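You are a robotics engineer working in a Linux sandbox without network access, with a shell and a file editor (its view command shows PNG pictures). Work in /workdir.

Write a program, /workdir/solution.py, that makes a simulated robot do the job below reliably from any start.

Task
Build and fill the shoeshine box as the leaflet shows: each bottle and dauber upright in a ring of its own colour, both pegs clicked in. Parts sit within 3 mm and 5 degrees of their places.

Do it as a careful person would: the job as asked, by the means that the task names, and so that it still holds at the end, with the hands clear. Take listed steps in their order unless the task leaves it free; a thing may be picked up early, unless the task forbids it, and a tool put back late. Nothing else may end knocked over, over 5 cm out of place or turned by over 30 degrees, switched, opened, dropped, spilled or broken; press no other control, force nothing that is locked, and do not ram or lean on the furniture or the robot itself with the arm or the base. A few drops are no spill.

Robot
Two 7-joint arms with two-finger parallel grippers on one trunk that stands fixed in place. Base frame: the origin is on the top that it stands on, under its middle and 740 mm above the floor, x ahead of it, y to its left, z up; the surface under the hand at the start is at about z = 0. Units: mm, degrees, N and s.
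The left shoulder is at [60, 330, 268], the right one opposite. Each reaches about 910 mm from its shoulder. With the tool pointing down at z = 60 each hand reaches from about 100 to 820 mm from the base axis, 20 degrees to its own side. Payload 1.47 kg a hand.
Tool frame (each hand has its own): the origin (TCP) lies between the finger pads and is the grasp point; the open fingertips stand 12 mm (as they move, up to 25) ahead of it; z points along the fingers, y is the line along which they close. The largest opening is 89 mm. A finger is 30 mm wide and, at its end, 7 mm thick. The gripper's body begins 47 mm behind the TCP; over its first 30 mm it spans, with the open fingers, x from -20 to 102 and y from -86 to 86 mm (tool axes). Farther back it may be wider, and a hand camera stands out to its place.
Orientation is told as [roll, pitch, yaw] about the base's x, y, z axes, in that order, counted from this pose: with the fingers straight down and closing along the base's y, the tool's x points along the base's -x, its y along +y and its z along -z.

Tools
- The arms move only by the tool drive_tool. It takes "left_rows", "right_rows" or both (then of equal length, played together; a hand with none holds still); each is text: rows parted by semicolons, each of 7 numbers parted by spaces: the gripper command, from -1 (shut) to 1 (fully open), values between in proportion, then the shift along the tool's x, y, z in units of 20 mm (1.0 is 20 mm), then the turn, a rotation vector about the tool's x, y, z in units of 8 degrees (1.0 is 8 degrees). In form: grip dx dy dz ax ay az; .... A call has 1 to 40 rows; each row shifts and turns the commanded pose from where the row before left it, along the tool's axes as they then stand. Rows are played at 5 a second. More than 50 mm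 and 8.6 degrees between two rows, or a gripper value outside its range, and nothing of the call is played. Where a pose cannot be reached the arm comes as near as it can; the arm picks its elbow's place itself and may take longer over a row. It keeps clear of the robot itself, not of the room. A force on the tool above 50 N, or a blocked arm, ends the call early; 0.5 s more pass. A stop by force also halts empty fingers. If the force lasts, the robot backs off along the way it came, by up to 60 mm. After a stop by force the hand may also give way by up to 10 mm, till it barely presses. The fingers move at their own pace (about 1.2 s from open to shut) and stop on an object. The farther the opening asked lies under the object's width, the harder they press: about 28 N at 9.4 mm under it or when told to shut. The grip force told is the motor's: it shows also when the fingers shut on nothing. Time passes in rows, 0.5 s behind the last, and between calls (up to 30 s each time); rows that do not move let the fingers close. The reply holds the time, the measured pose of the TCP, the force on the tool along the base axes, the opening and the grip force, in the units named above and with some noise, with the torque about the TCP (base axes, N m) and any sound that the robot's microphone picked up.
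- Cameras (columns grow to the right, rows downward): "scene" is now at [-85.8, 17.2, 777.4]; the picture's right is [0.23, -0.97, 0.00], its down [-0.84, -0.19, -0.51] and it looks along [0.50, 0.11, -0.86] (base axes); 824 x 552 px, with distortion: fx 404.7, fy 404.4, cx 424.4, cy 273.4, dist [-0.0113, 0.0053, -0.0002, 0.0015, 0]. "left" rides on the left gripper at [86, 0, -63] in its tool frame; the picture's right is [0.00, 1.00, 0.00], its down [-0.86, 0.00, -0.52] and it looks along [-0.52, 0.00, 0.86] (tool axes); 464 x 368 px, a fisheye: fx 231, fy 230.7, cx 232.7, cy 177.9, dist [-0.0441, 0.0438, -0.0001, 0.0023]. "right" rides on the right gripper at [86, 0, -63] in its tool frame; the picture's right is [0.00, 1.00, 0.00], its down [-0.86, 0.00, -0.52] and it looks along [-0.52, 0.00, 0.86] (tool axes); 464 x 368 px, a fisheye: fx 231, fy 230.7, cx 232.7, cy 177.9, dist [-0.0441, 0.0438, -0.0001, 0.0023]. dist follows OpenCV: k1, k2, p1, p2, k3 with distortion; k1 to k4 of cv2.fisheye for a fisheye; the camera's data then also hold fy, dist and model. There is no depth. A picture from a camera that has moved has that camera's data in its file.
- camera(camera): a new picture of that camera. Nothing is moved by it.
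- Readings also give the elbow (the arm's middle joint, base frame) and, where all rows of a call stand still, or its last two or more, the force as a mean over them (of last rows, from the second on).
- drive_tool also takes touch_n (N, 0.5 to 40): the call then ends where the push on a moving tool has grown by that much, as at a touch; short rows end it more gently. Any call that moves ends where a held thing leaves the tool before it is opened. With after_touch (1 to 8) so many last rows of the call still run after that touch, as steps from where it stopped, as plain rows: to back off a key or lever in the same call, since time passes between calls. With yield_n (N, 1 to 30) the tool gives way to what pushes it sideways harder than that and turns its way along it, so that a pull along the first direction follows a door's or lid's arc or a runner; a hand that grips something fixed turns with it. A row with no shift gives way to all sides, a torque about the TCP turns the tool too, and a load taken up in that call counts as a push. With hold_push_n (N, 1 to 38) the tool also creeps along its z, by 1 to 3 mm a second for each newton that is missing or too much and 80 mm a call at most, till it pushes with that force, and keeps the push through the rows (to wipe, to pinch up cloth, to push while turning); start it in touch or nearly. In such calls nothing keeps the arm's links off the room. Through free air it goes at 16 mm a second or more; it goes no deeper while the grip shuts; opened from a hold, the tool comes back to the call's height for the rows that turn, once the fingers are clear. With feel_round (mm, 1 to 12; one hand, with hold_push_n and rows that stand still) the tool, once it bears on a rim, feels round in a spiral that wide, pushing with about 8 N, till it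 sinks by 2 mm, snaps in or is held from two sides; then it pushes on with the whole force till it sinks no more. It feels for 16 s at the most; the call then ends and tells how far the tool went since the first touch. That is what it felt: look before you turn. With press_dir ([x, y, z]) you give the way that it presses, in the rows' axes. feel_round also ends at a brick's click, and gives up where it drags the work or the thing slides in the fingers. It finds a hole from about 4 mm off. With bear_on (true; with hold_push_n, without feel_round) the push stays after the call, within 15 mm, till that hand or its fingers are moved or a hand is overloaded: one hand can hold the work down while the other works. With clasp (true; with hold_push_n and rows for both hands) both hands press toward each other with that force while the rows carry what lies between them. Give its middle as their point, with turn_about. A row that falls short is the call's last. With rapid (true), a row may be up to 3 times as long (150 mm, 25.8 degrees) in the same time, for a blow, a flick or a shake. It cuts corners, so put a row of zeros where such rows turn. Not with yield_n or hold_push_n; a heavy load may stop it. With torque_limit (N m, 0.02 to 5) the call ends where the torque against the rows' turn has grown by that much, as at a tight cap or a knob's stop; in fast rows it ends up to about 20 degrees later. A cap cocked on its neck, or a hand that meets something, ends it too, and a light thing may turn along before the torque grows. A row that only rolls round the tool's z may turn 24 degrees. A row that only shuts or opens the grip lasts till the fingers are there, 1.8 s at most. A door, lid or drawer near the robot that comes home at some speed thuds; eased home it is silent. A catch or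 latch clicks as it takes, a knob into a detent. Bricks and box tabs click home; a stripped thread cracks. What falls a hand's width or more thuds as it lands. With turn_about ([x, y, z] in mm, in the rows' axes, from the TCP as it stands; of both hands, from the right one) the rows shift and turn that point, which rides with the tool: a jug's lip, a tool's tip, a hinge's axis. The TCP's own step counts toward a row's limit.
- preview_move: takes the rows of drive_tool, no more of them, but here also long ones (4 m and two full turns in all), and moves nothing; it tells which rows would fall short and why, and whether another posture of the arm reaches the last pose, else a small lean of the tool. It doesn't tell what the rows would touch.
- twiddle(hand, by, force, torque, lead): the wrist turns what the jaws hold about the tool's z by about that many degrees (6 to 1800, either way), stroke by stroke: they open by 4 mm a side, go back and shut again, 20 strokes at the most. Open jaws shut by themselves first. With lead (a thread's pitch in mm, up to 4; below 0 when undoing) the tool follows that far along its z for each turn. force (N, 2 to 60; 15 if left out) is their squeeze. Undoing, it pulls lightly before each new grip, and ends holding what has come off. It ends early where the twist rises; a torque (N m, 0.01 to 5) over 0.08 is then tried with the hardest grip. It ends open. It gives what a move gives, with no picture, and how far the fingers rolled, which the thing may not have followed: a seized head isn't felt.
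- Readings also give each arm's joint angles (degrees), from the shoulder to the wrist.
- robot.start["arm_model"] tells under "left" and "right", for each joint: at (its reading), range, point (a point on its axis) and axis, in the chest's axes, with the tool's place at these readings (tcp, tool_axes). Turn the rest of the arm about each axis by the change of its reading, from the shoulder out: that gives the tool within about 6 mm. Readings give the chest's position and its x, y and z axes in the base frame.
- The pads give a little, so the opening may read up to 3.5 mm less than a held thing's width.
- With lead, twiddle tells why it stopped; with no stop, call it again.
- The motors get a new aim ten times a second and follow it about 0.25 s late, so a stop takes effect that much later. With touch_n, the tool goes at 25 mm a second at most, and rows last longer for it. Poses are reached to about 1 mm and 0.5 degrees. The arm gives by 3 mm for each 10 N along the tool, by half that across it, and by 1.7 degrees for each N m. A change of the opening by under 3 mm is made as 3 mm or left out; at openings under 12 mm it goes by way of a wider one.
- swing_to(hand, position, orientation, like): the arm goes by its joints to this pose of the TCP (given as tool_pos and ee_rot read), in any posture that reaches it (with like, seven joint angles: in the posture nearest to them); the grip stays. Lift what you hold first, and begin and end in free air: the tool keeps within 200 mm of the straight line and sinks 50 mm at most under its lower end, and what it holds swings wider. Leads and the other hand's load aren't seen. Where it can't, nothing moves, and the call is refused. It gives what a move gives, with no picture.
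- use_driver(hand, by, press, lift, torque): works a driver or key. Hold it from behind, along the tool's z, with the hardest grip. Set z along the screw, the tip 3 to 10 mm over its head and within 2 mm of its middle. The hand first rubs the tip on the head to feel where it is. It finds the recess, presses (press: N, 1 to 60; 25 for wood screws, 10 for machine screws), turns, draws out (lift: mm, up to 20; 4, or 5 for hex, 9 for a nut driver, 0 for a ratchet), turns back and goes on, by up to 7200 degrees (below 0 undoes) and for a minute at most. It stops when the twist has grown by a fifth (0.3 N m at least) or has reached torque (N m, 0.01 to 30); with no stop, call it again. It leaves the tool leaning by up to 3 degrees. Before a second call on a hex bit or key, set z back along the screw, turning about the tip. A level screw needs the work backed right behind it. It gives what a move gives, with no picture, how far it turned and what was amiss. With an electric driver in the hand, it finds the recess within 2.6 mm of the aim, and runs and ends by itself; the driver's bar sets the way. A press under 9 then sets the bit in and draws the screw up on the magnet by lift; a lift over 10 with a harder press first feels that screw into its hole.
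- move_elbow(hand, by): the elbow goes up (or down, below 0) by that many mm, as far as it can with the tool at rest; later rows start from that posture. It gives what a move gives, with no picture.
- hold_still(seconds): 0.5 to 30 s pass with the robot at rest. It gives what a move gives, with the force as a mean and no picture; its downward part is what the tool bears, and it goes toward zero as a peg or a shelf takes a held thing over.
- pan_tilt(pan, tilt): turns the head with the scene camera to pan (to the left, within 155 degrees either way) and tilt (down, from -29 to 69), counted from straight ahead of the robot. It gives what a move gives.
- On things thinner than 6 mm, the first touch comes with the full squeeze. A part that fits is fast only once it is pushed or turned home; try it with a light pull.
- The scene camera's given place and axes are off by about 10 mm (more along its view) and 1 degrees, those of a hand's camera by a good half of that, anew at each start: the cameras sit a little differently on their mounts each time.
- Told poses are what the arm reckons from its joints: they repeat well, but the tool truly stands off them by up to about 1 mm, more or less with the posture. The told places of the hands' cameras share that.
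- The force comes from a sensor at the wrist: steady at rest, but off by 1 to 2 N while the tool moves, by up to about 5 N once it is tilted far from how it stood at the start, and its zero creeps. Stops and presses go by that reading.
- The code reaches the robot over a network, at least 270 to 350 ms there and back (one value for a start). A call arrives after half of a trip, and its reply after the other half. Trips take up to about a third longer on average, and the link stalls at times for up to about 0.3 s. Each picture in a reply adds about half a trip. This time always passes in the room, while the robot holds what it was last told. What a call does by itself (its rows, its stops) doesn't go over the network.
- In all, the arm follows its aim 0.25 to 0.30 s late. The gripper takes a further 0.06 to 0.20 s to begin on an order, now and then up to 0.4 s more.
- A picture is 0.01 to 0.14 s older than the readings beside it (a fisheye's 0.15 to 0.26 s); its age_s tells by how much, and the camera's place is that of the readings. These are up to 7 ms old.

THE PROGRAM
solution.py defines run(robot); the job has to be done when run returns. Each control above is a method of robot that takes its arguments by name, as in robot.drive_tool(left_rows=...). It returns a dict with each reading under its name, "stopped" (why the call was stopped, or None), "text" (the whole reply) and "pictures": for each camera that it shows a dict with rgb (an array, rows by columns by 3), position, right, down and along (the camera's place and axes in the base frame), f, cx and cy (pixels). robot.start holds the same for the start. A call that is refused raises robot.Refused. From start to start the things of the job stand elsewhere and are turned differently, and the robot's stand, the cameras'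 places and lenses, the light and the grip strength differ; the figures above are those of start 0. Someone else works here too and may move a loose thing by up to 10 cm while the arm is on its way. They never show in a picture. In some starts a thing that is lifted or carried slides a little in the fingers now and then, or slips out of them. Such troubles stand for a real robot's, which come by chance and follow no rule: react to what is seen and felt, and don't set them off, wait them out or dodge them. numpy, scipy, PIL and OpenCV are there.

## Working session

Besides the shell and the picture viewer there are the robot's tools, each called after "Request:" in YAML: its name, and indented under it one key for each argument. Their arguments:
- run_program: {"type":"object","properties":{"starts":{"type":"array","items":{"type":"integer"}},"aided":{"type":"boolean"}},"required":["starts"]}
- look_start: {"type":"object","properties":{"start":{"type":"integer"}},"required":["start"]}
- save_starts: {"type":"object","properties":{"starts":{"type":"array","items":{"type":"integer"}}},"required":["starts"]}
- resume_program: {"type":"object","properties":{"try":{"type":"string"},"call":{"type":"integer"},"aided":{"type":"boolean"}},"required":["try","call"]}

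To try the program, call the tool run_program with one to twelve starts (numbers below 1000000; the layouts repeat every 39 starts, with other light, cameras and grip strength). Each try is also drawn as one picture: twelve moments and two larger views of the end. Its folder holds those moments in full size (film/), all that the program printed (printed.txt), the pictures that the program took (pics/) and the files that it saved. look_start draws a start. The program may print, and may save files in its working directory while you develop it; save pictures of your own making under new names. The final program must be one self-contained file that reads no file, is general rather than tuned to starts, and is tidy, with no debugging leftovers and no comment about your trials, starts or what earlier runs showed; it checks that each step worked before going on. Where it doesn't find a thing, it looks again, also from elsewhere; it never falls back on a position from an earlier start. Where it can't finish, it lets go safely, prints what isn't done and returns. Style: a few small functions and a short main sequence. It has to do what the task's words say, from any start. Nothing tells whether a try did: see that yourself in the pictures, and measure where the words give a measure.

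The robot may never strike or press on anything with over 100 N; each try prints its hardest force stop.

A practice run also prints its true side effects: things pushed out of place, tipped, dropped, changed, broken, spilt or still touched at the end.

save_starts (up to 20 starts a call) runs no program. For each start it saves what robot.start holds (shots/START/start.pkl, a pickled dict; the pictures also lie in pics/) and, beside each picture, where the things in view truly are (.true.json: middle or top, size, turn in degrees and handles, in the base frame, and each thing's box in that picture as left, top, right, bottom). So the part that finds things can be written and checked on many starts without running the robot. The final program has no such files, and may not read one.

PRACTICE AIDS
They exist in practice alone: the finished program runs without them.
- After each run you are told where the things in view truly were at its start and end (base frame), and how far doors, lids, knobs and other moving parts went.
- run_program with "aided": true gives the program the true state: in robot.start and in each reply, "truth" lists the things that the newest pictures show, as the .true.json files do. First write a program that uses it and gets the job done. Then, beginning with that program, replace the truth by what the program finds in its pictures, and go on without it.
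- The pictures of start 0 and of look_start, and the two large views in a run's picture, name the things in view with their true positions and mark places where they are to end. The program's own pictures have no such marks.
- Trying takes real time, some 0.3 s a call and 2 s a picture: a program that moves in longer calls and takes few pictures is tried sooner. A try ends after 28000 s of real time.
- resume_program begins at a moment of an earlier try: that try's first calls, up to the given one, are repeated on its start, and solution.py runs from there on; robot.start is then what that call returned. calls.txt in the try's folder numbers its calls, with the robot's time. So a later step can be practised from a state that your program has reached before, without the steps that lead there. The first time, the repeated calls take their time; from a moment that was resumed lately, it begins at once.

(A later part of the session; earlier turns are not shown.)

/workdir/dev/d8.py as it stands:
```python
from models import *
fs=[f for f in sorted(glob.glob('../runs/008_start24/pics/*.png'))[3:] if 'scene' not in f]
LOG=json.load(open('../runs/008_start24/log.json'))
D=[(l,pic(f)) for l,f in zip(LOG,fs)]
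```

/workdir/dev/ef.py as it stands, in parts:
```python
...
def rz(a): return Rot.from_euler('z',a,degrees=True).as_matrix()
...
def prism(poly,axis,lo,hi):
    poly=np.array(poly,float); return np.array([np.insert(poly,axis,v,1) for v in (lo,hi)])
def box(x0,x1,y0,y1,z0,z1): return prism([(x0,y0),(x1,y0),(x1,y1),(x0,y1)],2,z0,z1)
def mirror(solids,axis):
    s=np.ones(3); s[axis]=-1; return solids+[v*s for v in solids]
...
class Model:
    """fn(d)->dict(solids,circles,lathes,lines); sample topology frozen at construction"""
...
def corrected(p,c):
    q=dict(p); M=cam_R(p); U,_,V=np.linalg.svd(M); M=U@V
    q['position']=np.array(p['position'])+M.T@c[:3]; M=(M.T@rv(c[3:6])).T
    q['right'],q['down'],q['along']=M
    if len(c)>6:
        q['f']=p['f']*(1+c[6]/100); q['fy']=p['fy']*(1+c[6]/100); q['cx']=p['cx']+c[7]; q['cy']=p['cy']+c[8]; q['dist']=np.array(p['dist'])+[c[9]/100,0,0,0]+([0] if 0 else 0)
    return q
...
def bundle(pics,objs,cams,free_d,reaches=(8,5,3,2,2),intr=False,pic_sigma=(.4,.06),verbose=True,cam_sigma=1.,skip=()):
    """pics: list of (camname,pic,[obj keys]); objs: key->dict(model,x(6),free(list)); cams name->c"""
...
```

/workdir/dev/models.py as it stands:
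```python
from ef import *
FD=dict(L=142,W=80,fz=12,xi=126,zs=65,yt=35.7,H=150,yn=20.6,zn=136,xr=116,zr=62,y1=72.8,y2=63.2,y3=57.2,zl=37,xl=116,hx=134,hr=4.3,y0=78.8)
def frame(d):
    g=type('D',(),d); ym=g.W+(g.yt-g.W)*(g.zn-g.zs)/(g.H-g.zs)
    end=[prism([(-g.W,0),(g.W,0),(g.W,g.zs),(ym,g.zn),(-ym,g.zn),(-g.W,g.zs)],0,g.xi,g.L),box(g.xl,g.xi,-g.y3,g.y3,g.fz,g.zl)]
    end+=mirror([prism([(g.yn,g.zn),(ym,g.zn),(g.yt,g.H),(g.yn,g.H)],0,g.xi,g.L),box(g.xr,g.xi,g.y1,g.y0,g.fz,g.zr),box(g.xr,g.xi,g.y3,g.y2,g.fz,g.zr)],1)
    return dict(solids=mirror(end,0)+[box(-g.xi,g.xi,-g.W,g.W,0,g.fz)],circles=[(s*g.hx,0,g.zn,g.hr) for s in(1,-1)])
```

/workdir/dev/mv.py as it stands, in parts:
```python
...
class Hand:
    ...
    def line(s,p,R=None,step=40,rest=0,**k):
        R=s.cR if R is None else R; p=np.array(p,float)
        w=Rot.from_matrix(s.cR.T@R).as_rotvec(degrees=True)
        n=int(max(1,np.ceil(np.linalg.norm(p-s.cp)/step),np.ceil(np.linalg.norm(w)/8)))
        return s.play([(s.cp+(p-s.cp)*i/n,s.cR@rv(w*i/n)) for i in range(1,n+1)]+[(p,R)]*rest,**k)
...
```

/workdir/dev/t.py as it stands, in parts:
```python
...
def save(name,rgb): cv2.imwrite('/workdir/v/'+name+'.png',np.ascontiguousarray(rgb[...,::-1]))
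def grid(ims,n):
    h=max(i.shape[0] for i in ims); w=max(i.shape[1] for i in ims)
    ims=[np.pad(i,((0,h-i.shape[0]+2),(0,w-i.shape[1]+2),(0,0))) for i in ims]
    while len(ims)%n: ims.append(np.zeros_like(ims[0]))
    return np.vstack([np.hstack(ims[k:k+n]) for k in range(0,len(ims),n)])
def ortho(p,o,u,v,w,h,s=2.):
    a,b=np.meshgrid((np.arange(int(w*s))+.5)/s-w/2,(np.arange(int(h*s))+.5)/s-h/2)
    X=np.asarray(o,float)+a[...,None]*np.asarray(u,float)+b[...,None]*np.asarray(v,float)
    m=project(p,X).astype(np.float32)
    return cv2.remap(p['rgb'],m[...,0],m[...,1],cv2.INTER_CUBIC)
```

View /workdir/v/a.png

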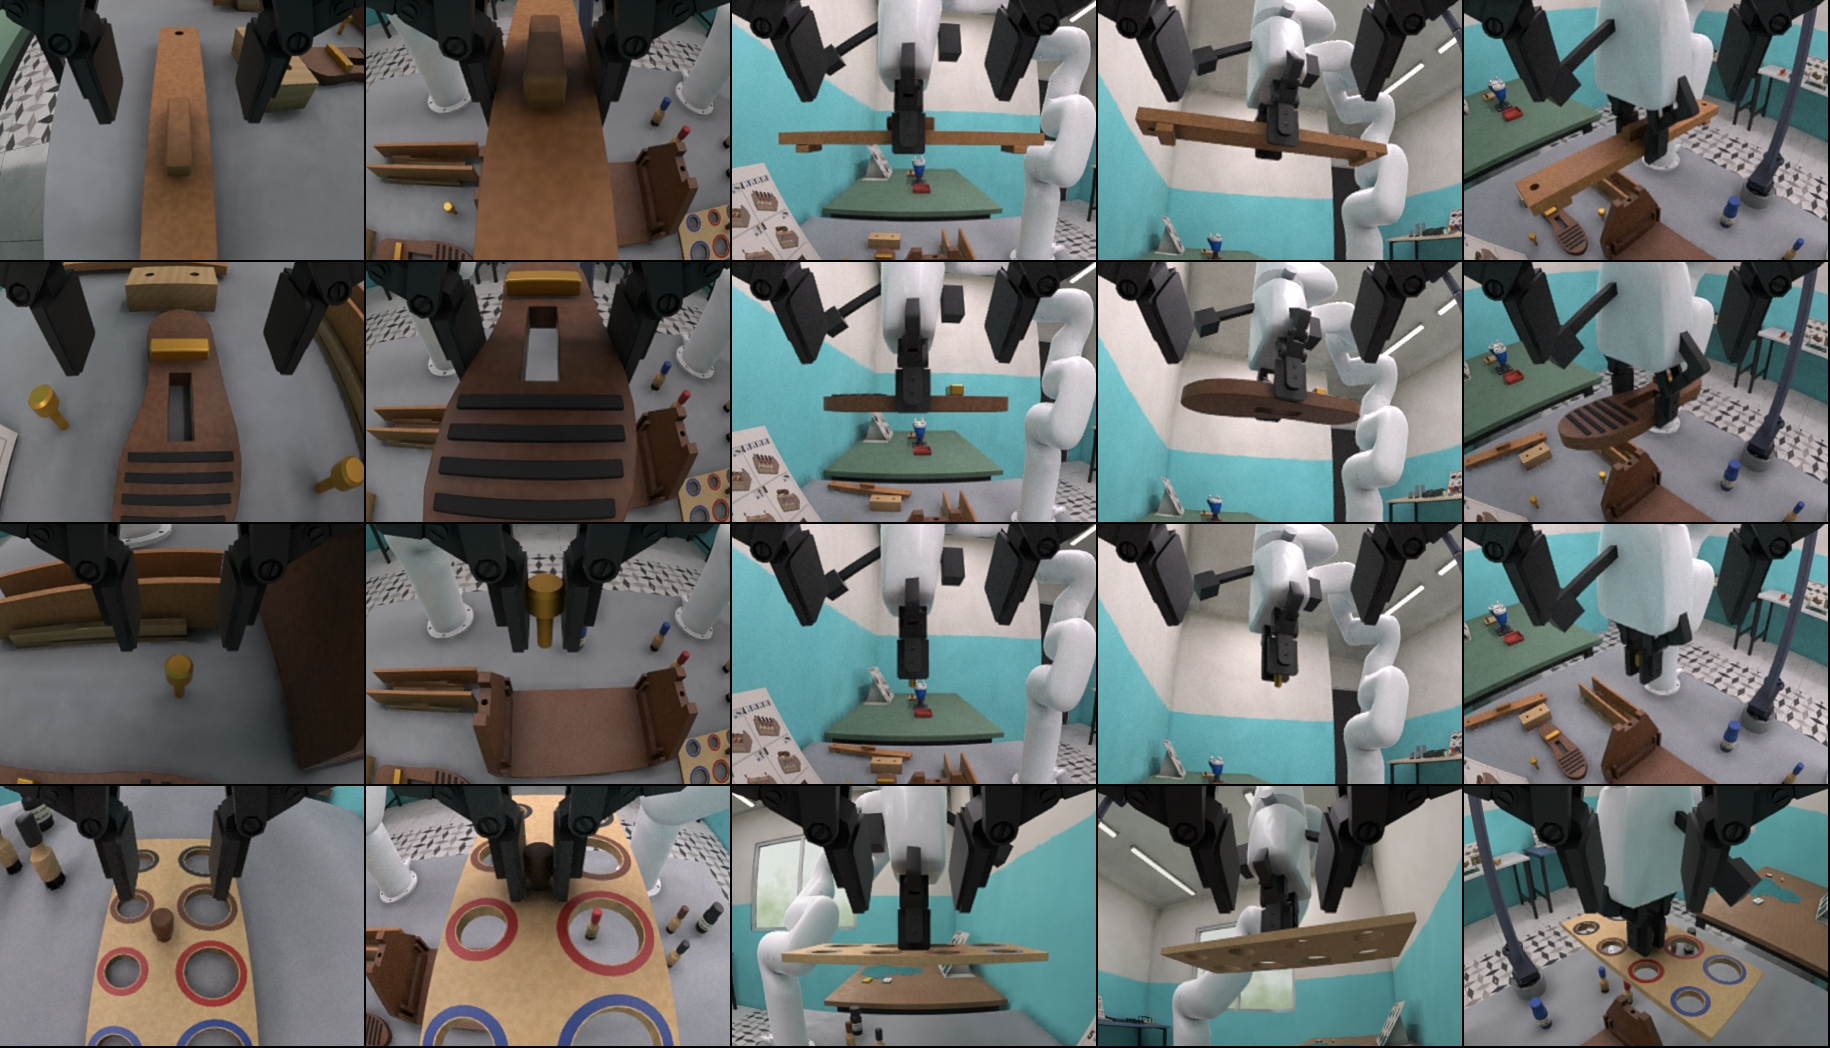

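```bash
cd /workdir/dev; cat >> models.py <<'E'
BD=dict(L=148,W=20,z0=10,z1=24,tx=25,ty=7,H=38,l0=109,l1=125,ly=16,hx=134,hr=4.3)
def bar(d):
    g=type('D',(),d)
    return dict(solids=[box(-g.L,g.L,-g.W,g.W,g.z0,g.z1),box(-g.tx,g.tx,-g.ty,g.ty,g.z1,g.H)]+mirror([box(g.l0,g.l1,-g.ly,g.ly,0,g.z0)],0),circles=[(s*g.hx,0,z,g.hr) for s in(1,-1) for z in (g.z0,g.z1)])
PD=dict(L=125,W=55.5,T=8,xa=28,xb=84,yb=26,ys=-30,rb=19.5,rs=13.5,Rb0=20.5,Rb1=25.5,Rs0=14.5,Rs1=19.5,kr=8,H=32,kz=16,nr=6)
def plate(d):
    g=type('D',(),d)
    return dict(solids=[box(-g.L,g.L,-g.W,g.W,0,g.T)],circles=[(x,y,g.T,r) for x in(-g.xb,-g.xa,g.xa,g.xb) for y,r in((g.yb,g.Rb1),(g.ys,g.Rs1))],lathes=[(0,0,[(g.nr,g.T),(g.nr,g.kz),(g.kr,g.kz+.01),(g.kr,g.H)])])
E
cat > m3.py <<'E'
from d8 import *
M=Model(frame,FD)
objs={'a':dict(model=M,x=np.array([340,-32,0,0,0,-89.]),free=[0,1,5])}
pics=[(l[1],p,['a']) for l,p in D[:10]]
cams={'right':np.zeros(6),'left':np.zeros(6)}
draw,pe=bundle(pics,objs,cams,[],reaches=(12,8,5,3,2)); print(pe)
pickle.dump(cams,open('cams8.pkl','wb'))
C=lambda i:corrected(D[i][1],cams[D[i][0][1]])
def ruler(im,w,h,s):
    im=im.copy()
    for a in range(-w//20*10,w//2+1,10): cv2.line(im,(int((a+w/2)*s),0),(int((a+w/2)*s),6 if a%50 else 14),(0,0,255))
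    for a in range(-h//20*10,h//2+1,10): cv2.line(im,(0,int((a+h/2)*s)),(6 if a%50 else 14,int((a+h/2)*s)),(0,0,255))
    return im
p,R=np.array(D[12][0][4]),np.array(D[12][0][5])
a=ruler(ortho(C(12),p+R@[0,0,-50],R[:,0],R[:,2],320,220,3),320,220,3)
p,R=np.array(D[26][0][2]),np.array(D[26][0][3])
b=ruler(ortho(C(26),p+R@[0,0,25],R[:,1],R[:,0],140,220,3),140,220,3)
c=ruler(ortho(C(25),[426,282,8],rz(-87)[:,0],-rz(-87)[:,1],270,130,3),270,130,3)
p,R=np.array(D[21][0][2]),np.array(D[21][0][3])
d=ruler(ortho(C(21),p,R[:,1],R[:,2],100,100,5),100,100,5); d=(255*(d/255)**.6).astype(np.uint8)
save('a',grid([a,b,c,d],2))
E
time python3 m3.py
```

```text
reach 12 n 4488 mad 0.491
reach 8 n 4332 mad 0.292
reach 5 n 4221 mad 0.264
reach 3 n 4111 mad 0.250
reach 2 n 4111 mad 0.248
right [-0.64  5.21  5.68 -0.24 -0.1   0.29]
left [-3.67 -0.52 -5.13 -0.3  -0.07 -0.08]
a [339.34 -32.4    0.     0.     0.   -89.03]

pic err rms [0.25 0.2  0.23 0.03 0.03 0.01]
[[-0.2  -0.04 -0.32 -0.03 -0.03 -0.  ]
 [-0.07 -0.18 -0.27  0.02 -0.02 -0.03]
 [ 0.03  0.04  0.34 -0.03 -0.01 -0.  ]
 [ 0.48  0.17  0.37 -0.    0.05  0.02]
 [-0.24  0.04 -0.08  0.04  0.01  0.01]
 [-0.23 -0.4  -0.28  0.03  0.01 -0.  ]
 [-0.13  0.07  0.1  -0.02 -0.01  0.02]
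 [-0.17  0.2   0.08 -0.03 -0.01  0.  ]
 [ 0.4  -0.17 -0.08  0.02  0.06 -0.01]
 [ 0.11  0.3   0.15  0.   -0.05 -0.01]]
real	0m6.195s
user	0m6.750s
sys	0m0.482s
```

View /workdir/v/a.png

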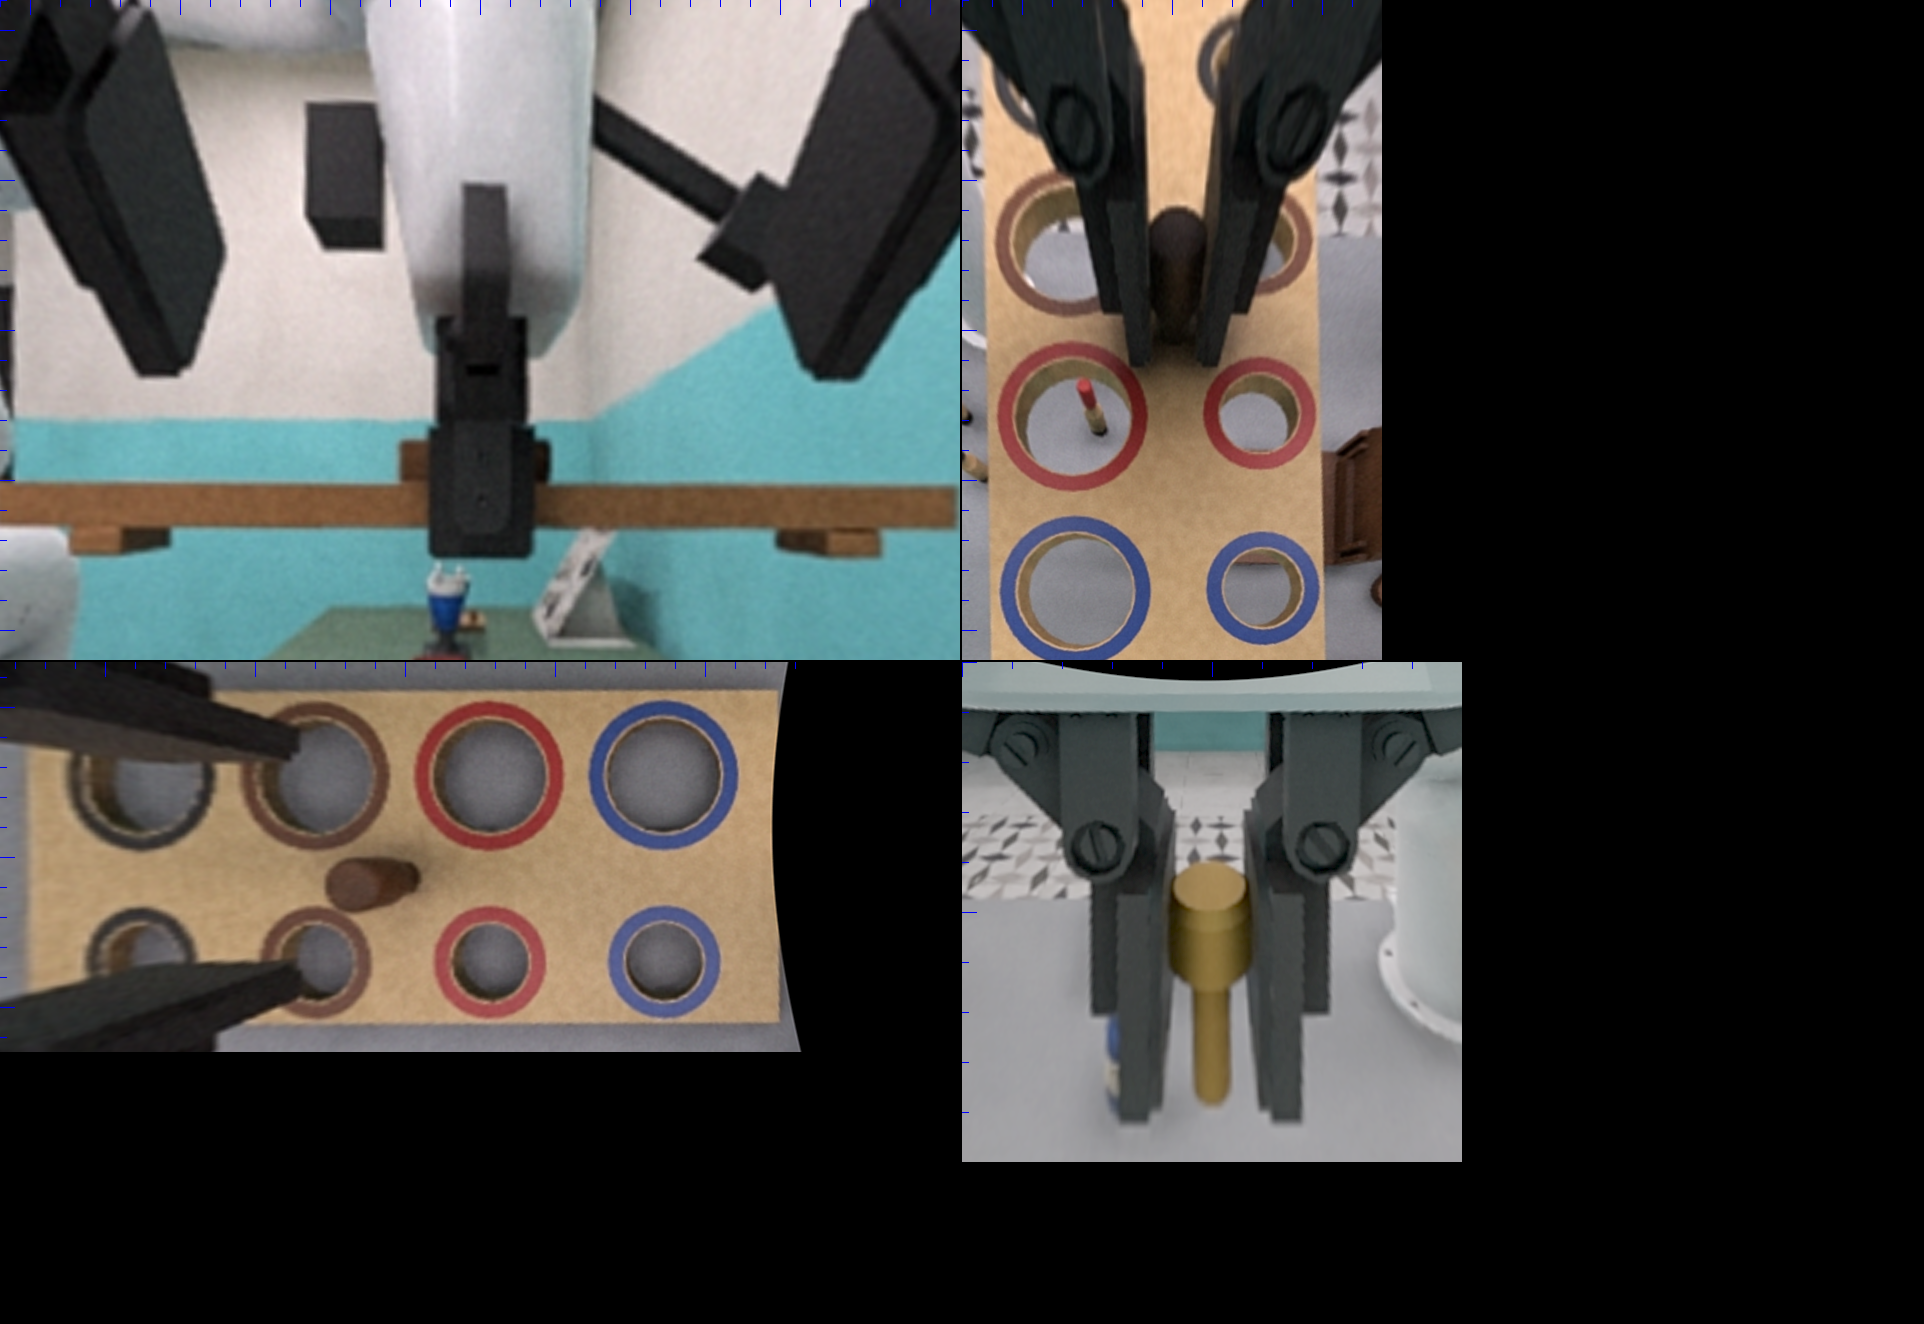

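```bash
cd /workdir/dev; cat >> models.py <<'E'
PD.update(xa=29,xb=87,yb=27,ys=-35,Rb1=25,Rs1=18.7,ky=-6,rb=19,rs=13,nr=5)
def plate(d):
    g=type('D',(),d)
    return dict(solids=[box(-g.L,g.L,-g.W,g.W,0,g.T)],circles=[(x,y,g.T,r) for x in(-g.xb,-g.xa,g.xa,g.xb) for y,r in((g.yb,g.Rb1),(g.ys,g.Rs1))],lathes=[(0,g.ky,[(g.nr,g.T),(g.nr,g.kz),(g.kr,g.kz+.01),(g.kr,g.H)])])
XS=[-105,-103,-98,-90,-80,-65,-45,-25,-10,5,20,35,50,65,78,90,99,104]
RD=dict(T=16,sx=25.6,sy=7.6,g0=-53,g1=-39,gy=21,H=27,r0=41,rp=12.1,rw=2.7,rz=17.5,**{'w%d'%i:w for i,w in enumerate([2,9,17,23,26.5,27,26,24.3,24,26,30,34,35.5,34,29,21,12,3])})
def rest(d):
    g=type('D',(),d); w=[d['w%d'%i] for i in range(len(XS))]
    S=[prism([(XS[i],-w[i]),(XS[i+1],-w[i+1]),(XS[i+1],w[i+1]),(XS[i],w[i])],2,0,g.T) for i in range(len(XS)-1)]
    lines=[((-g.sx,s*g.sy,g.T),(g.sx,s*g.sy,g.T)) for s in(1,-1)]+[((s*g.sx,-g.sy,g.T),(s*g.sx,g.sy,g.T)) for s in(1,-1)]
    lines+=[((g.r0+g.rp*k+s*g.rw,-18,g.rz),(g.r0+g.rp*k+s*g.rw,18,g.rz)) for k in range(5) for s in(1,-1)]
    return dict(solids=S+[box(g.g0,g.g1,-g.gy,g.gy,g.T,g.H)],lines=lines)
GD=dict(rs=3.9,z0=25,r=9,z1=37,rt=7,H=41)
def peg(d):
    g=type('D',(),d); return dict(lathes=[(0,0,[(g.rs,1),(g.rs,g.z0),(g.r,g.z0+.01),(g.r,g.z1),(g.rt,g.H)])])
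TD=dict(r=18,z0=55,rn=14,z1=64,H=87)
def bottle(d):
    g=type('D',(),d); return dict(lathes=[(0,0,[(g.r,1),(g.r,g.z0),(g.rn,g.z1),(g.rn,g.H)])])
UD=dict(rb=10,zb=12,r=12,z0=40,rn=6,z1=52,rh=8,z2=84,H=86,rt=6)
def dauber(d):
    g=type('D',(),d); return dict(lathes=[(0,0,[(g.rb,1),(g.rb,g.zb),(g.r,g.zb+.01),(g.r,g.z0),(g.rn,g.z1),(g.rh,g.z1+.01),(g.rh,g.z2),(g.rt,g.H)])])
E
cat > m4.py <<'E'
from d8 import *
cams=pickle.load(open('cams8.pkl','rb'))
def fit(fn,d,x0,ip,held,fixed,yaw,lift):
    M=Model(fn,d,2.)
    l=D[held[0]][0]; p,R=np.array(l[2]),np.array(l[3])
    objs={'a':dict(model=M,x=np.array(x0,float),free=[0,1,5] if yaw is not None else [0,1]),'h':dict(model=M,x=np.r_[p+lift,0,0,yaw or 0],free=range(6) if yaw is not None else range(5))}
    pics=[(D[i][0][1],D[i][1],['a']) for i in ip]+[(D[i][0][1],D[i][1],['h']) for i in held]
    for i in held:
        if i==held[0]: D[i][1]['mask']=(cv2.erode((D[i][1]['rgb'].astype(int)@[1,0,-1]>8).astype(np.uint8),np.ones((1,1)))>0)|True
    cs={k:v.copy() for k,v in cams.items()}
    bundle(pics,objs,cs,[],reaches=(14,8,5),verbose=False,cam_sigma=.001)
    draw,pe=bundle(pics,objs,cs,set(d)-set(fixed),reaches=(4,3,2,2),cam_sigma=.001)
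    return [draw(i,2) for i in range(len(pics))]
ims=[]
ims+=fit(bar,BD,[534,-564,0,0,0,-11],[10],[11,12,13,14],['H'],0,[-2,0,-24.5])[:3]
ims+=fit(rest,RD,[451,-312,0,0,0,91],[15,20],[16,17,18,19],['H'],0,[0,0,-21])[:3]
ims+=fit(plate,PD,[426,282,0,0,0,-87],[25,6,7],[26,27,28,29],['H'],-2,[0,6,-33])[::3]
save('a',grid(ims,3))
E
time python3 m4.py | grep -v reach
```

```text
right [-0.64  5.21  5.68 -0.24 -0.1   0.29]
left [-3.67 -0.52 -5.13 -0.3  -0.07 -0.08]
a [ 532.25 -564.3     0.      0.      0.    -11.17]
h [379.43 -90.86 305.69   0.01  -0.04  -0.28]
L=148.35(0.26) W=19.86(0.04) z0=9.13(0.10) z1=22.79(0.10) tx=24.55(0.18) ty=6.67(0.05) l0=108.85(0.28) l1=125.09(0.30) ly=18.98(0.28) hx=134.20(0.45) hr=4.38(0.24)
pic err rms [0.2  0.12 0.19 0.03 0.02 0.03]
right [-0.64  5.21  5.68 -0.24 -0.1   0.29]
left [-3.67 -0.52 -5.13 -0.3  -0.07 -0.08]
a [ 449.04 -312.55    0.      0.      0.     91.01]
h [376.83 -91.94 310.98   0.13   0.02  -0.91]
T=15.63(0.08) sx=25.55(0.10) sy=7.63(0.04) g0=-48.71(0.17) g1=-35.64(0.15) gy=20.14(0.08) r0=42.26(0.12) rp=11.86(0.02) rw=2.85(0.01) rz=17.86(0.12) w0=2.27(1.59) w1=9.77(0.81) w2=17.45(0.51) w3=23.12(0.41) w4=26.43(0.20) w5=27.35(0.16) w6=28.28(0.16) w7=26.20(0.29) w8=24.05(0.31) w9=25.69(0.24) w10=30.23(0.19) w11=34.40(0.13) w12=32.81(0.17) w13=37.22(0.26) w14=25.03(0.25) w15=16.54(0.24) w16=6.62(0.50) w17=-2.80(1.22)
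pic err rms [0.56 0.39 0.41 0.04 0.03 0.05]
right [-0.64  5.21  5.68 -0.24 -0.1   0.29]
left [-3.67 -0.52 -5.13 -0.3  -0.07 -0.08]
a [425.58 282.59   0.     0.     0.   -86.82]
h [378.58  98.21 297.32  -0.36  -0.2   -1.17]
L=124.82(0.16) W=55.22(0.06) T=7.82(0.06) xa=29.00(0.04) xb=87.00(0.09) yb=27.09(0.04) ys=-34.99(0.05) rb=19.00(2.00) rs=13.00(2.00) Rb0=20.50(2.00) Rb1=24.84(0.03) Rs0=14.50(2.00) Rs1=18.67(0.03) kr=7.43(0.09) kz=15.16(0.33) nr=6.12(0.30) ky=-7.08(0.10)
pic err rms [0.2  0.24 0.3  0.04 0.02 0.02]
real	0m12.802s
user	0m15.908s
sys	0m0.478s
```

View /workdir/v/a.png

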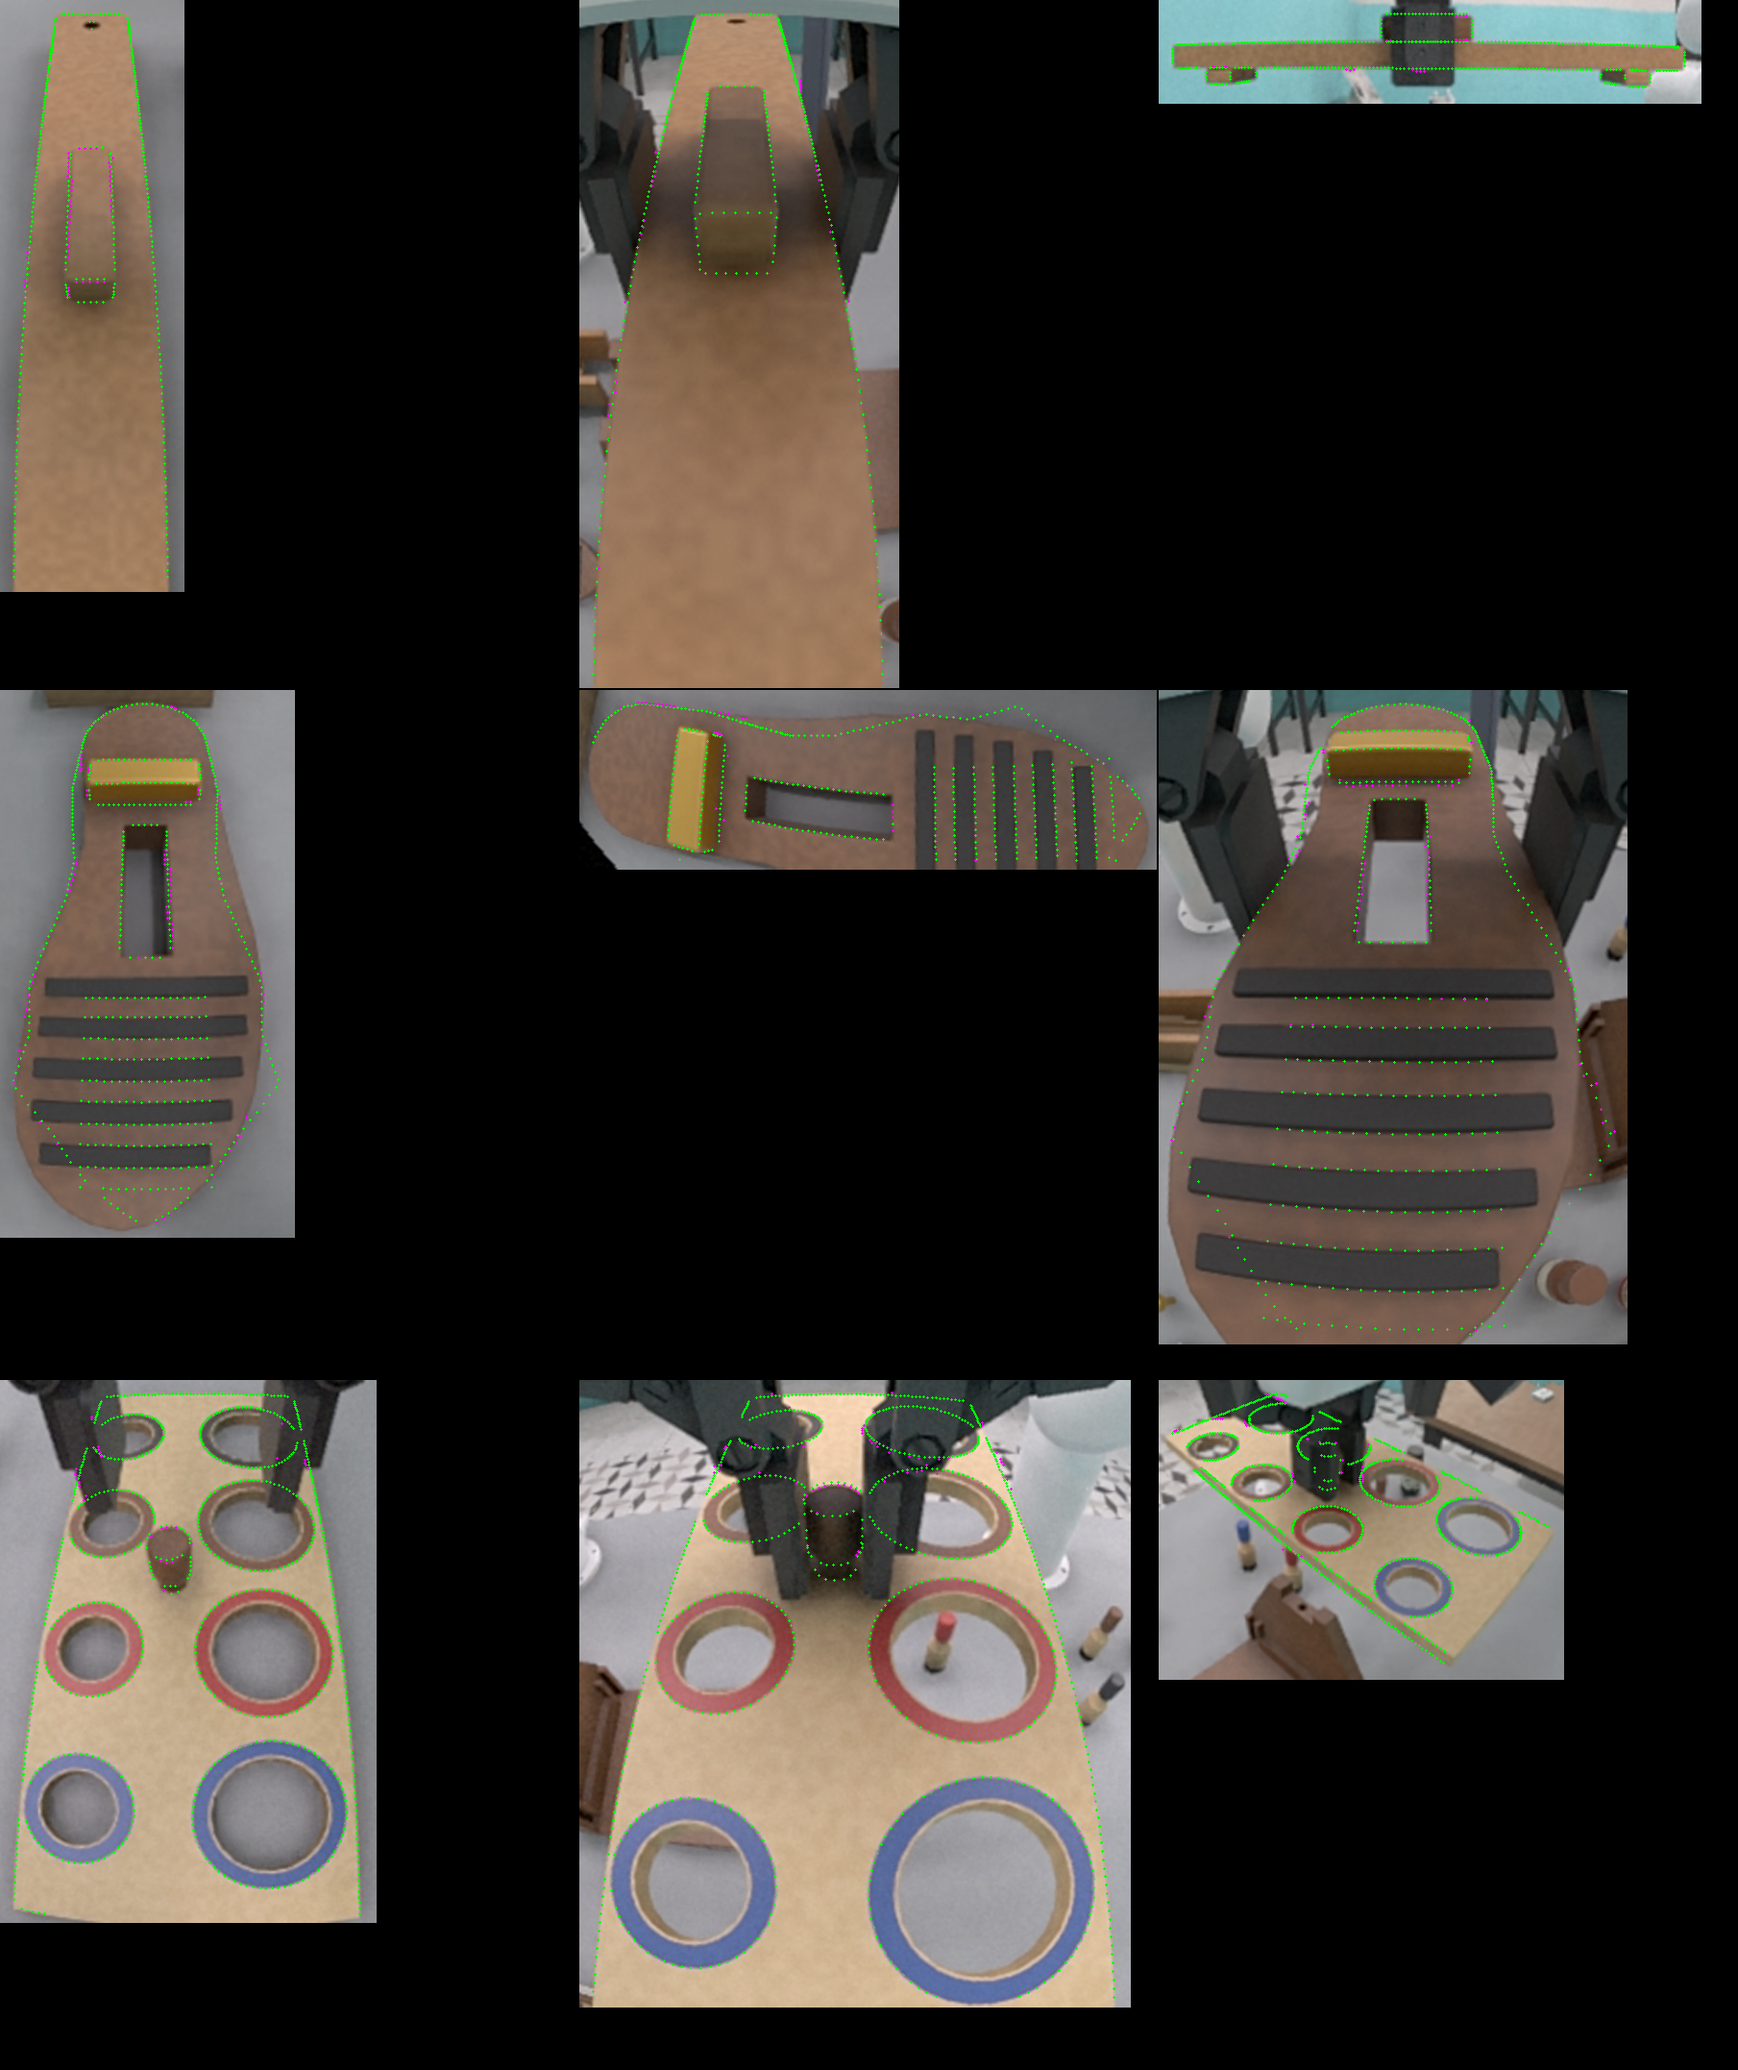

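```bash
cd /workdir/dev; cat > m5.py <<'E'
from d8 import *
cams=pickle.load(open('cams8.pkl','rb'))
C=lambda i:corrected(D[i][1],cams[D[i][0][1]])
ims=[]
for i in (15,):
    im=ortho(C(i),[449.04,-312.55,15.7],rz(91)[:,0],-rz(91)[:,1],230,90,5); ims.append(im)
    f=cv2.GaussianBlur(im.astype(np.float32),(0,0),1.5); m=((f[...,0]-f[...,2])/(f.sum(2)+1)>.045)
    for x in XS:
        c=m[:,int((x+115)*5)]; n,l=cv2.connectedComponents(cv2.morphologyEx(c[:,None].astype(np.uint8),cv2.MORPH_CLOSE,np.ones((3,1)))); j=np.flatnonzero(c); print(x,(45-j[[0,-1]]/5) if len(j) else '',end='; ')
def side(i,xy,w=60,h=100,s=5,z=45):
    p=C(i); d=np.array([*xy,0])-p['position']; d[2]=0; d/=np.linalg.norm(d)
    im=ortho(p,[*xy,z],np.cross(d,[0,0,1]),[0,0,-1],w,h,s).copy()
    for a in range(0,95,10): cv2.line(im,(0,int((h/2+z-a)*s)),(14 if a%50==0 else 6,int((h/2+z-a)*s)),(0,0,255))
    for a in range(-20,21,10): cv2.line(im,(int((w/2+a)*s),0),(int((w/2+a)*s),8),(0,0,255))
    return im
Q=corrected(pic('../runs/007_start33/pics/015_right.png'),np.array([-4.95,-5.45,-6,-0.09,0.5,0.38]))
D.append((['','x'],pic('../runs/007_start33/pics/015_right.png'))); D.append((['','x'],pic('../runs/007_start33/pics/041_right.png'))); D.append((['','x'],pic('../runs/007_start33/pics/039_right.png'))); cams['x']=np.array([-4.95,-5.45,-6,-0.09,0.5,0.38])
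b=grid([side(30,(207,473)),side(40,(164,-132)),side(35,(296,344)),side(42,(270,157)),side(40,(475,-100)),side(15,(356,-257))],6)
save('a',grid([ims[0],b],1))
E
python3 m5.py
```

```text
-105 [ 34.  -44.8]; -103 [ 33.  -36.6]; -98 [ 19.4 -17.8]; -90 [ 24.4 -22.4]; -80 [ 27.6 -25.4]; -65 [ 28.6 -25.4]; -45 [ 29.2 -23. ]; -25 [ 30.2 -21.2]; -10 [ 31.4 -21.6]; 5 [ 33.4 -24.6]; 20 [ 35.4 -29. ]; 35 [ 36.  -32.6]; 50 [ 34.4 -34. ]; 65 [ 31.6 -34.8]; 78 [ 26.6 -33.8]; 90 [ 18.6 -28.8]; 99 [  9.  -20.8]; 104 [ -1.2 -10.4]; 
```

View /workdir/v/a.png

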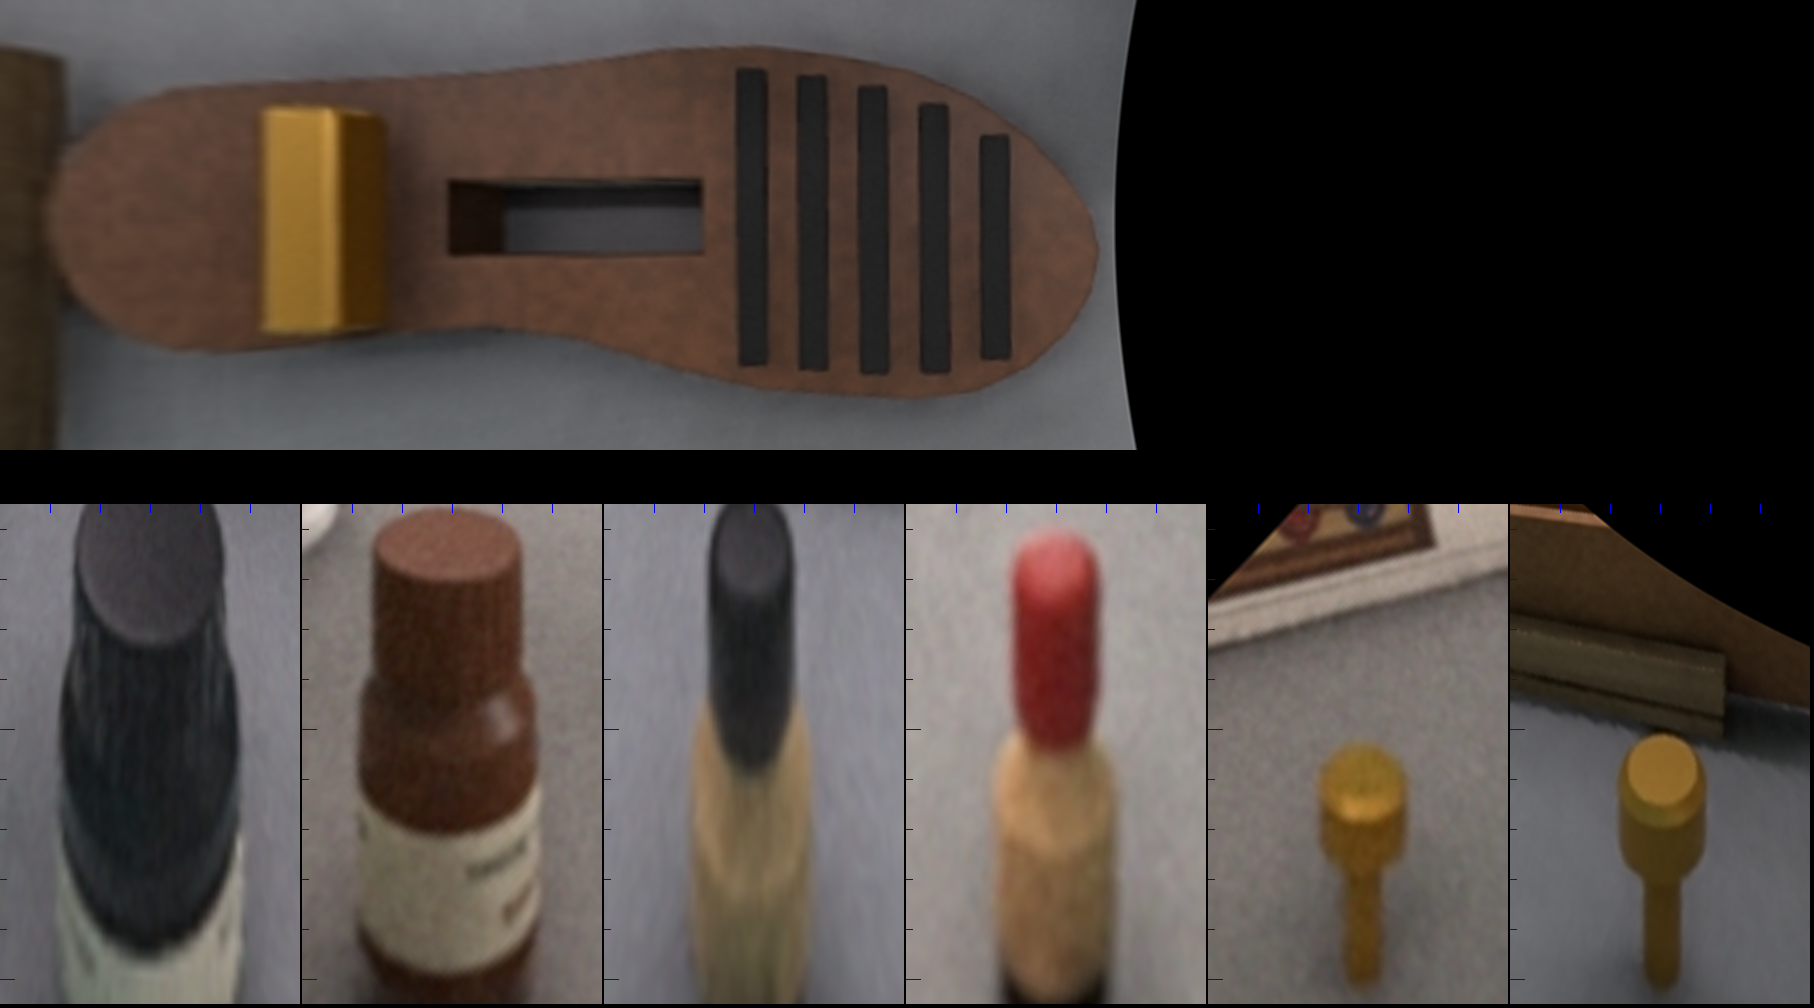

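```bash
cd /workdir/dev; cat >> models.py <<'E'
XS=[-103,-98,-90,-80,-65,-45,-25,-10,5,20,35,50,65,78,90,99,103]
UP=[8,16.5,22.8,26,27,27.6,28.6,29.8,31.8,33.8,34.4,32.8,30,25,17,7.4,0]; LO=[10,18.5,24,27,27,24.6,22.8,23.2,26.2,30.6,34.2,35.6,36.4,35.4,30.4,22.4,14]
RD=dict(T=15.8,sx=25.6,sy=7.6,g0=-48.7,g1=-35.6,gy=20.1,gl=20.1,H=27,r0=36,rp=11.9,rw=2.85,rz=17.8,**{'u%d'%i:w for i,w in enumerate(UP)},**{'l%d'%i:w for i,w in enumerate(LO)})
def rest(d):
    g=type('D',(),d); u=[d['u%d'%i] for i in range(len(XS))]; w=[d['l%d'%i] for i in range(len(XS))]
    S=[prism([(XS[i],-w[i]),(XS[i+1],-w[i+1]),(XS[i+1],u[i+1]),(XS[i],u[i])],2,0,g.T) for i in range(len(XS)-1)]
    lines=[((-g.sx,s*g.sy,g.T),(g.sx,s*g.sy,g.T)) for s in(1,-1)]+[((s*g.sx,-g.sy,g.T),(s*g.sx,g.sy,g.T)) for s in(1,-1)]
    lines+=[((g.r0+g.rp*k+s*g.rw,-24,g.rz),(g.r0+g.rp*k+s*g.rw,14,g.rz)) for k in range(5) for s in(1,-1)]
    return dict(solids=S+[box(g.g0,g.g1,-g.gl,g.gy,g.T,g.H)],lines=lines)
TD=dict(r=18,z0=54,rn=14.8,z1=62,H=87,la=13,lb=40)
def bottle(d):
    g=type('D',(),d); return dict(lathes=[(0,0,[(g.r,1),(g.r,g.la),(g.r,g.lb),(g.r,g.z0),(g.rn,g.z1),(g.rn,g.H)])])
UD=dict(rb=10.5,zb=12,r=12,z0=38,rn=7,z1=52,rh=8.3,z2=83,H=86,rt=6)
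def dauber(d):
    g=type('D',(),d); return dict(lathes=[(0,0,[(g.rb,1),(g.rb,g.zb),(g.r,g.zb+.01),(g.r,g.z0),(g.rn,g.z1),(g.rh,g.z1+4),(g.rh,g.z2),(g.rt,g.H)])])
E
cat > m4.py <<'E'
from d8 import *
cams=pickle.load(open('cams8.pkl','rb')); cams['x']=np.array([-4.95,-5.45,-6,-0.09,0.5,0.38])
Q=lambda n:('x',pic(f'../runs/007_start33/pics/{n:03d}_right.png'))
P=lambda i:(D[i][0][1],D[i][1])
def fit(fn,d,sets,fixed,s=3):
    M=Model(fn,d,2.); objs={};pics=[]
    for k,(x,free,ps) in enumerate(sets):
        objs[k]=dict(model=M,x=np.array(x,float),free=free); pics+=[(*p,[k]) for p in ps]
    cs={k:v.copy() for k,v in cams.items()}
    bundle(pics,objs,cs,[],reaches=(8,5),verbose=False,cam_sigma=.001)
    draw,pe=bundle(pics,objs,cs,set(d)-set(fixed),reaches=(4,3,2,2),cam_sigma=.001)
    return [draw(i,s) for i in range(len(pics))]
ims=[]
r=fit(rest,RD,[([447.5,-312.5,0,0,0,91],[0,1,5],[P(15),P(20)]),([376.8,-90.4,311,0,0,-.9],range(6),[P(i) for i in (16,17,18,19)])],['H'],2)[:3]
ims+=fit(bottle,TD,[([164,-132,0,0,0,0],[0,1],[Q(n) for n in (15,13,20,23,17,48)]),([207,473,0,0,0,0],[0,1],[P(30)])],['H'])[::2]
ims+=fit(dauber,UD,[([270,157,0,0,0,0],[0,1],[Q(n) for n in (39,44,31)]),([526,-15,0,0,0,0],[0,1],[Q(n) for n in (39,23,13)]),([296,344,0,0,0,0],[0,1],[P(35)])],['H'])[::2]
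ims+=fit(peg,GD,[([475,-100,0,0,0,0],[0,1],[Q(n) for n in (15,13,20,17)]),([356,-257,0,0,0,0],[0,1],[P(15),P(20)]),([380,-90,294.5,0,0,0],range(5),[P(21),P(23)])],['H'])[::2]
save('a',np.hstack([np.pad(i,((0,720-i.shape[0]),(0,2),(0,0))) for i in [r[0],r[2],grid(ims[:4],2)[:720],grid(ims[4:8],2)[:720],grid(ims[8:],2)[:720]]]))
E
time python3 m4.py | grep -v -E "^(reach|right|left|x)"
```

```text
0 [ 449.03 -312.36    0.      0.      0.     91.16]
1 [376.99 -92.01 310.89   0.19  -0.01  -0.89]
T=15.59(0.08) sx=25.51(0.10) sy=7.58(0.04) g0=-48.58(0.17) g1=-35.53(0.15) gy=20.23(0.13) gl=20.33(0.26) r0=36.15(0.11) rp=11.87(0.02) rw=3.09(0.01) rz=17.69(0.14) u0=7.77(0.87) u1=18.97(0.79) u2=23.45(0.50) u3=26.54(0.23) u4=27.62(0.18) u5=28.20(0.15) u6=29.23(0.18) u7=30.22(0.16) u8=31.96(0.18) u9=33.96(0.16) u10=34.41(0.14) u11=32.83(0.14) u12=29.80(0.21) u13=24.87(0.19) u14=16.55(0.23) u15=5.63(0.49) u16=0.44(0.67) l0=9.16(1.26) l1=17.01(0.82) l2=23.06(0.85) l3=26.19(0.40) l4=26.49(0.28) l5=24.37(0.39) l6=21.40(0.19) l7=21.94(0.22) l8=25.60(0.26) l9=30.14(0.24) l10=33.91(0.18) l11=35.16(0.18) l12=36.29(0.17) l13=35.39(0.19) l14=30.35(0.22) l15=22.27(0.34) l16=15.09(0.64)
pic err rms [0.55 0.37 0.5  0.05 0.02 0.05]
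0 [ 163.43 -133.18    0.      0.      0.      0.  ]
1 [206.6  472.32   0.     0.     0.     0.  ]
r=17.67(0.06) z0=55.96(0.34) rn=14.85(0.05) z1=63.32(0.25) la=16.83(0.16) lb=41.58(0.13)
pic err rms [0.18 0.16 0.22 0.02 0.02 0.01]
0 [271.02 154.74   0.     0.     0.     0.  ]
1 [526.27 -15.76   0.     0.     0.     0.  ]
2 [295.67 343.49   0.     0.     0.     0.  ]
rb=9.58(0.28) zb=15.69(0.43) r=11.71(0.09) z0=42.08(0.36) rn=7.18(0.30) z1=55.34(0.65) rh=8.59(0.07) z2=83.94(0.37) rt=6.13(0.27)
pic err rms [0.08 0.13 0.11 0.01 0.01 0.01]
0 [ 475.3  -101.16    0.      0.      0.      0.  ]
1 [ 354.85 -256.6     0.      0.      0.      0.  ]
2 [380.36 -89.93 295.39  -0.77   0.83   0.  ]
rs=3.85(0.06) z0=28.46(0.21) r=8.87(0.07) z1=38.82(0.15) rt=6.95(0.08)
pic err rms [0.12 0.12 0.05 0.01 0.01 0.01]
real	0m9.703s
user	0m12.966s
sys	0m0.377s
```

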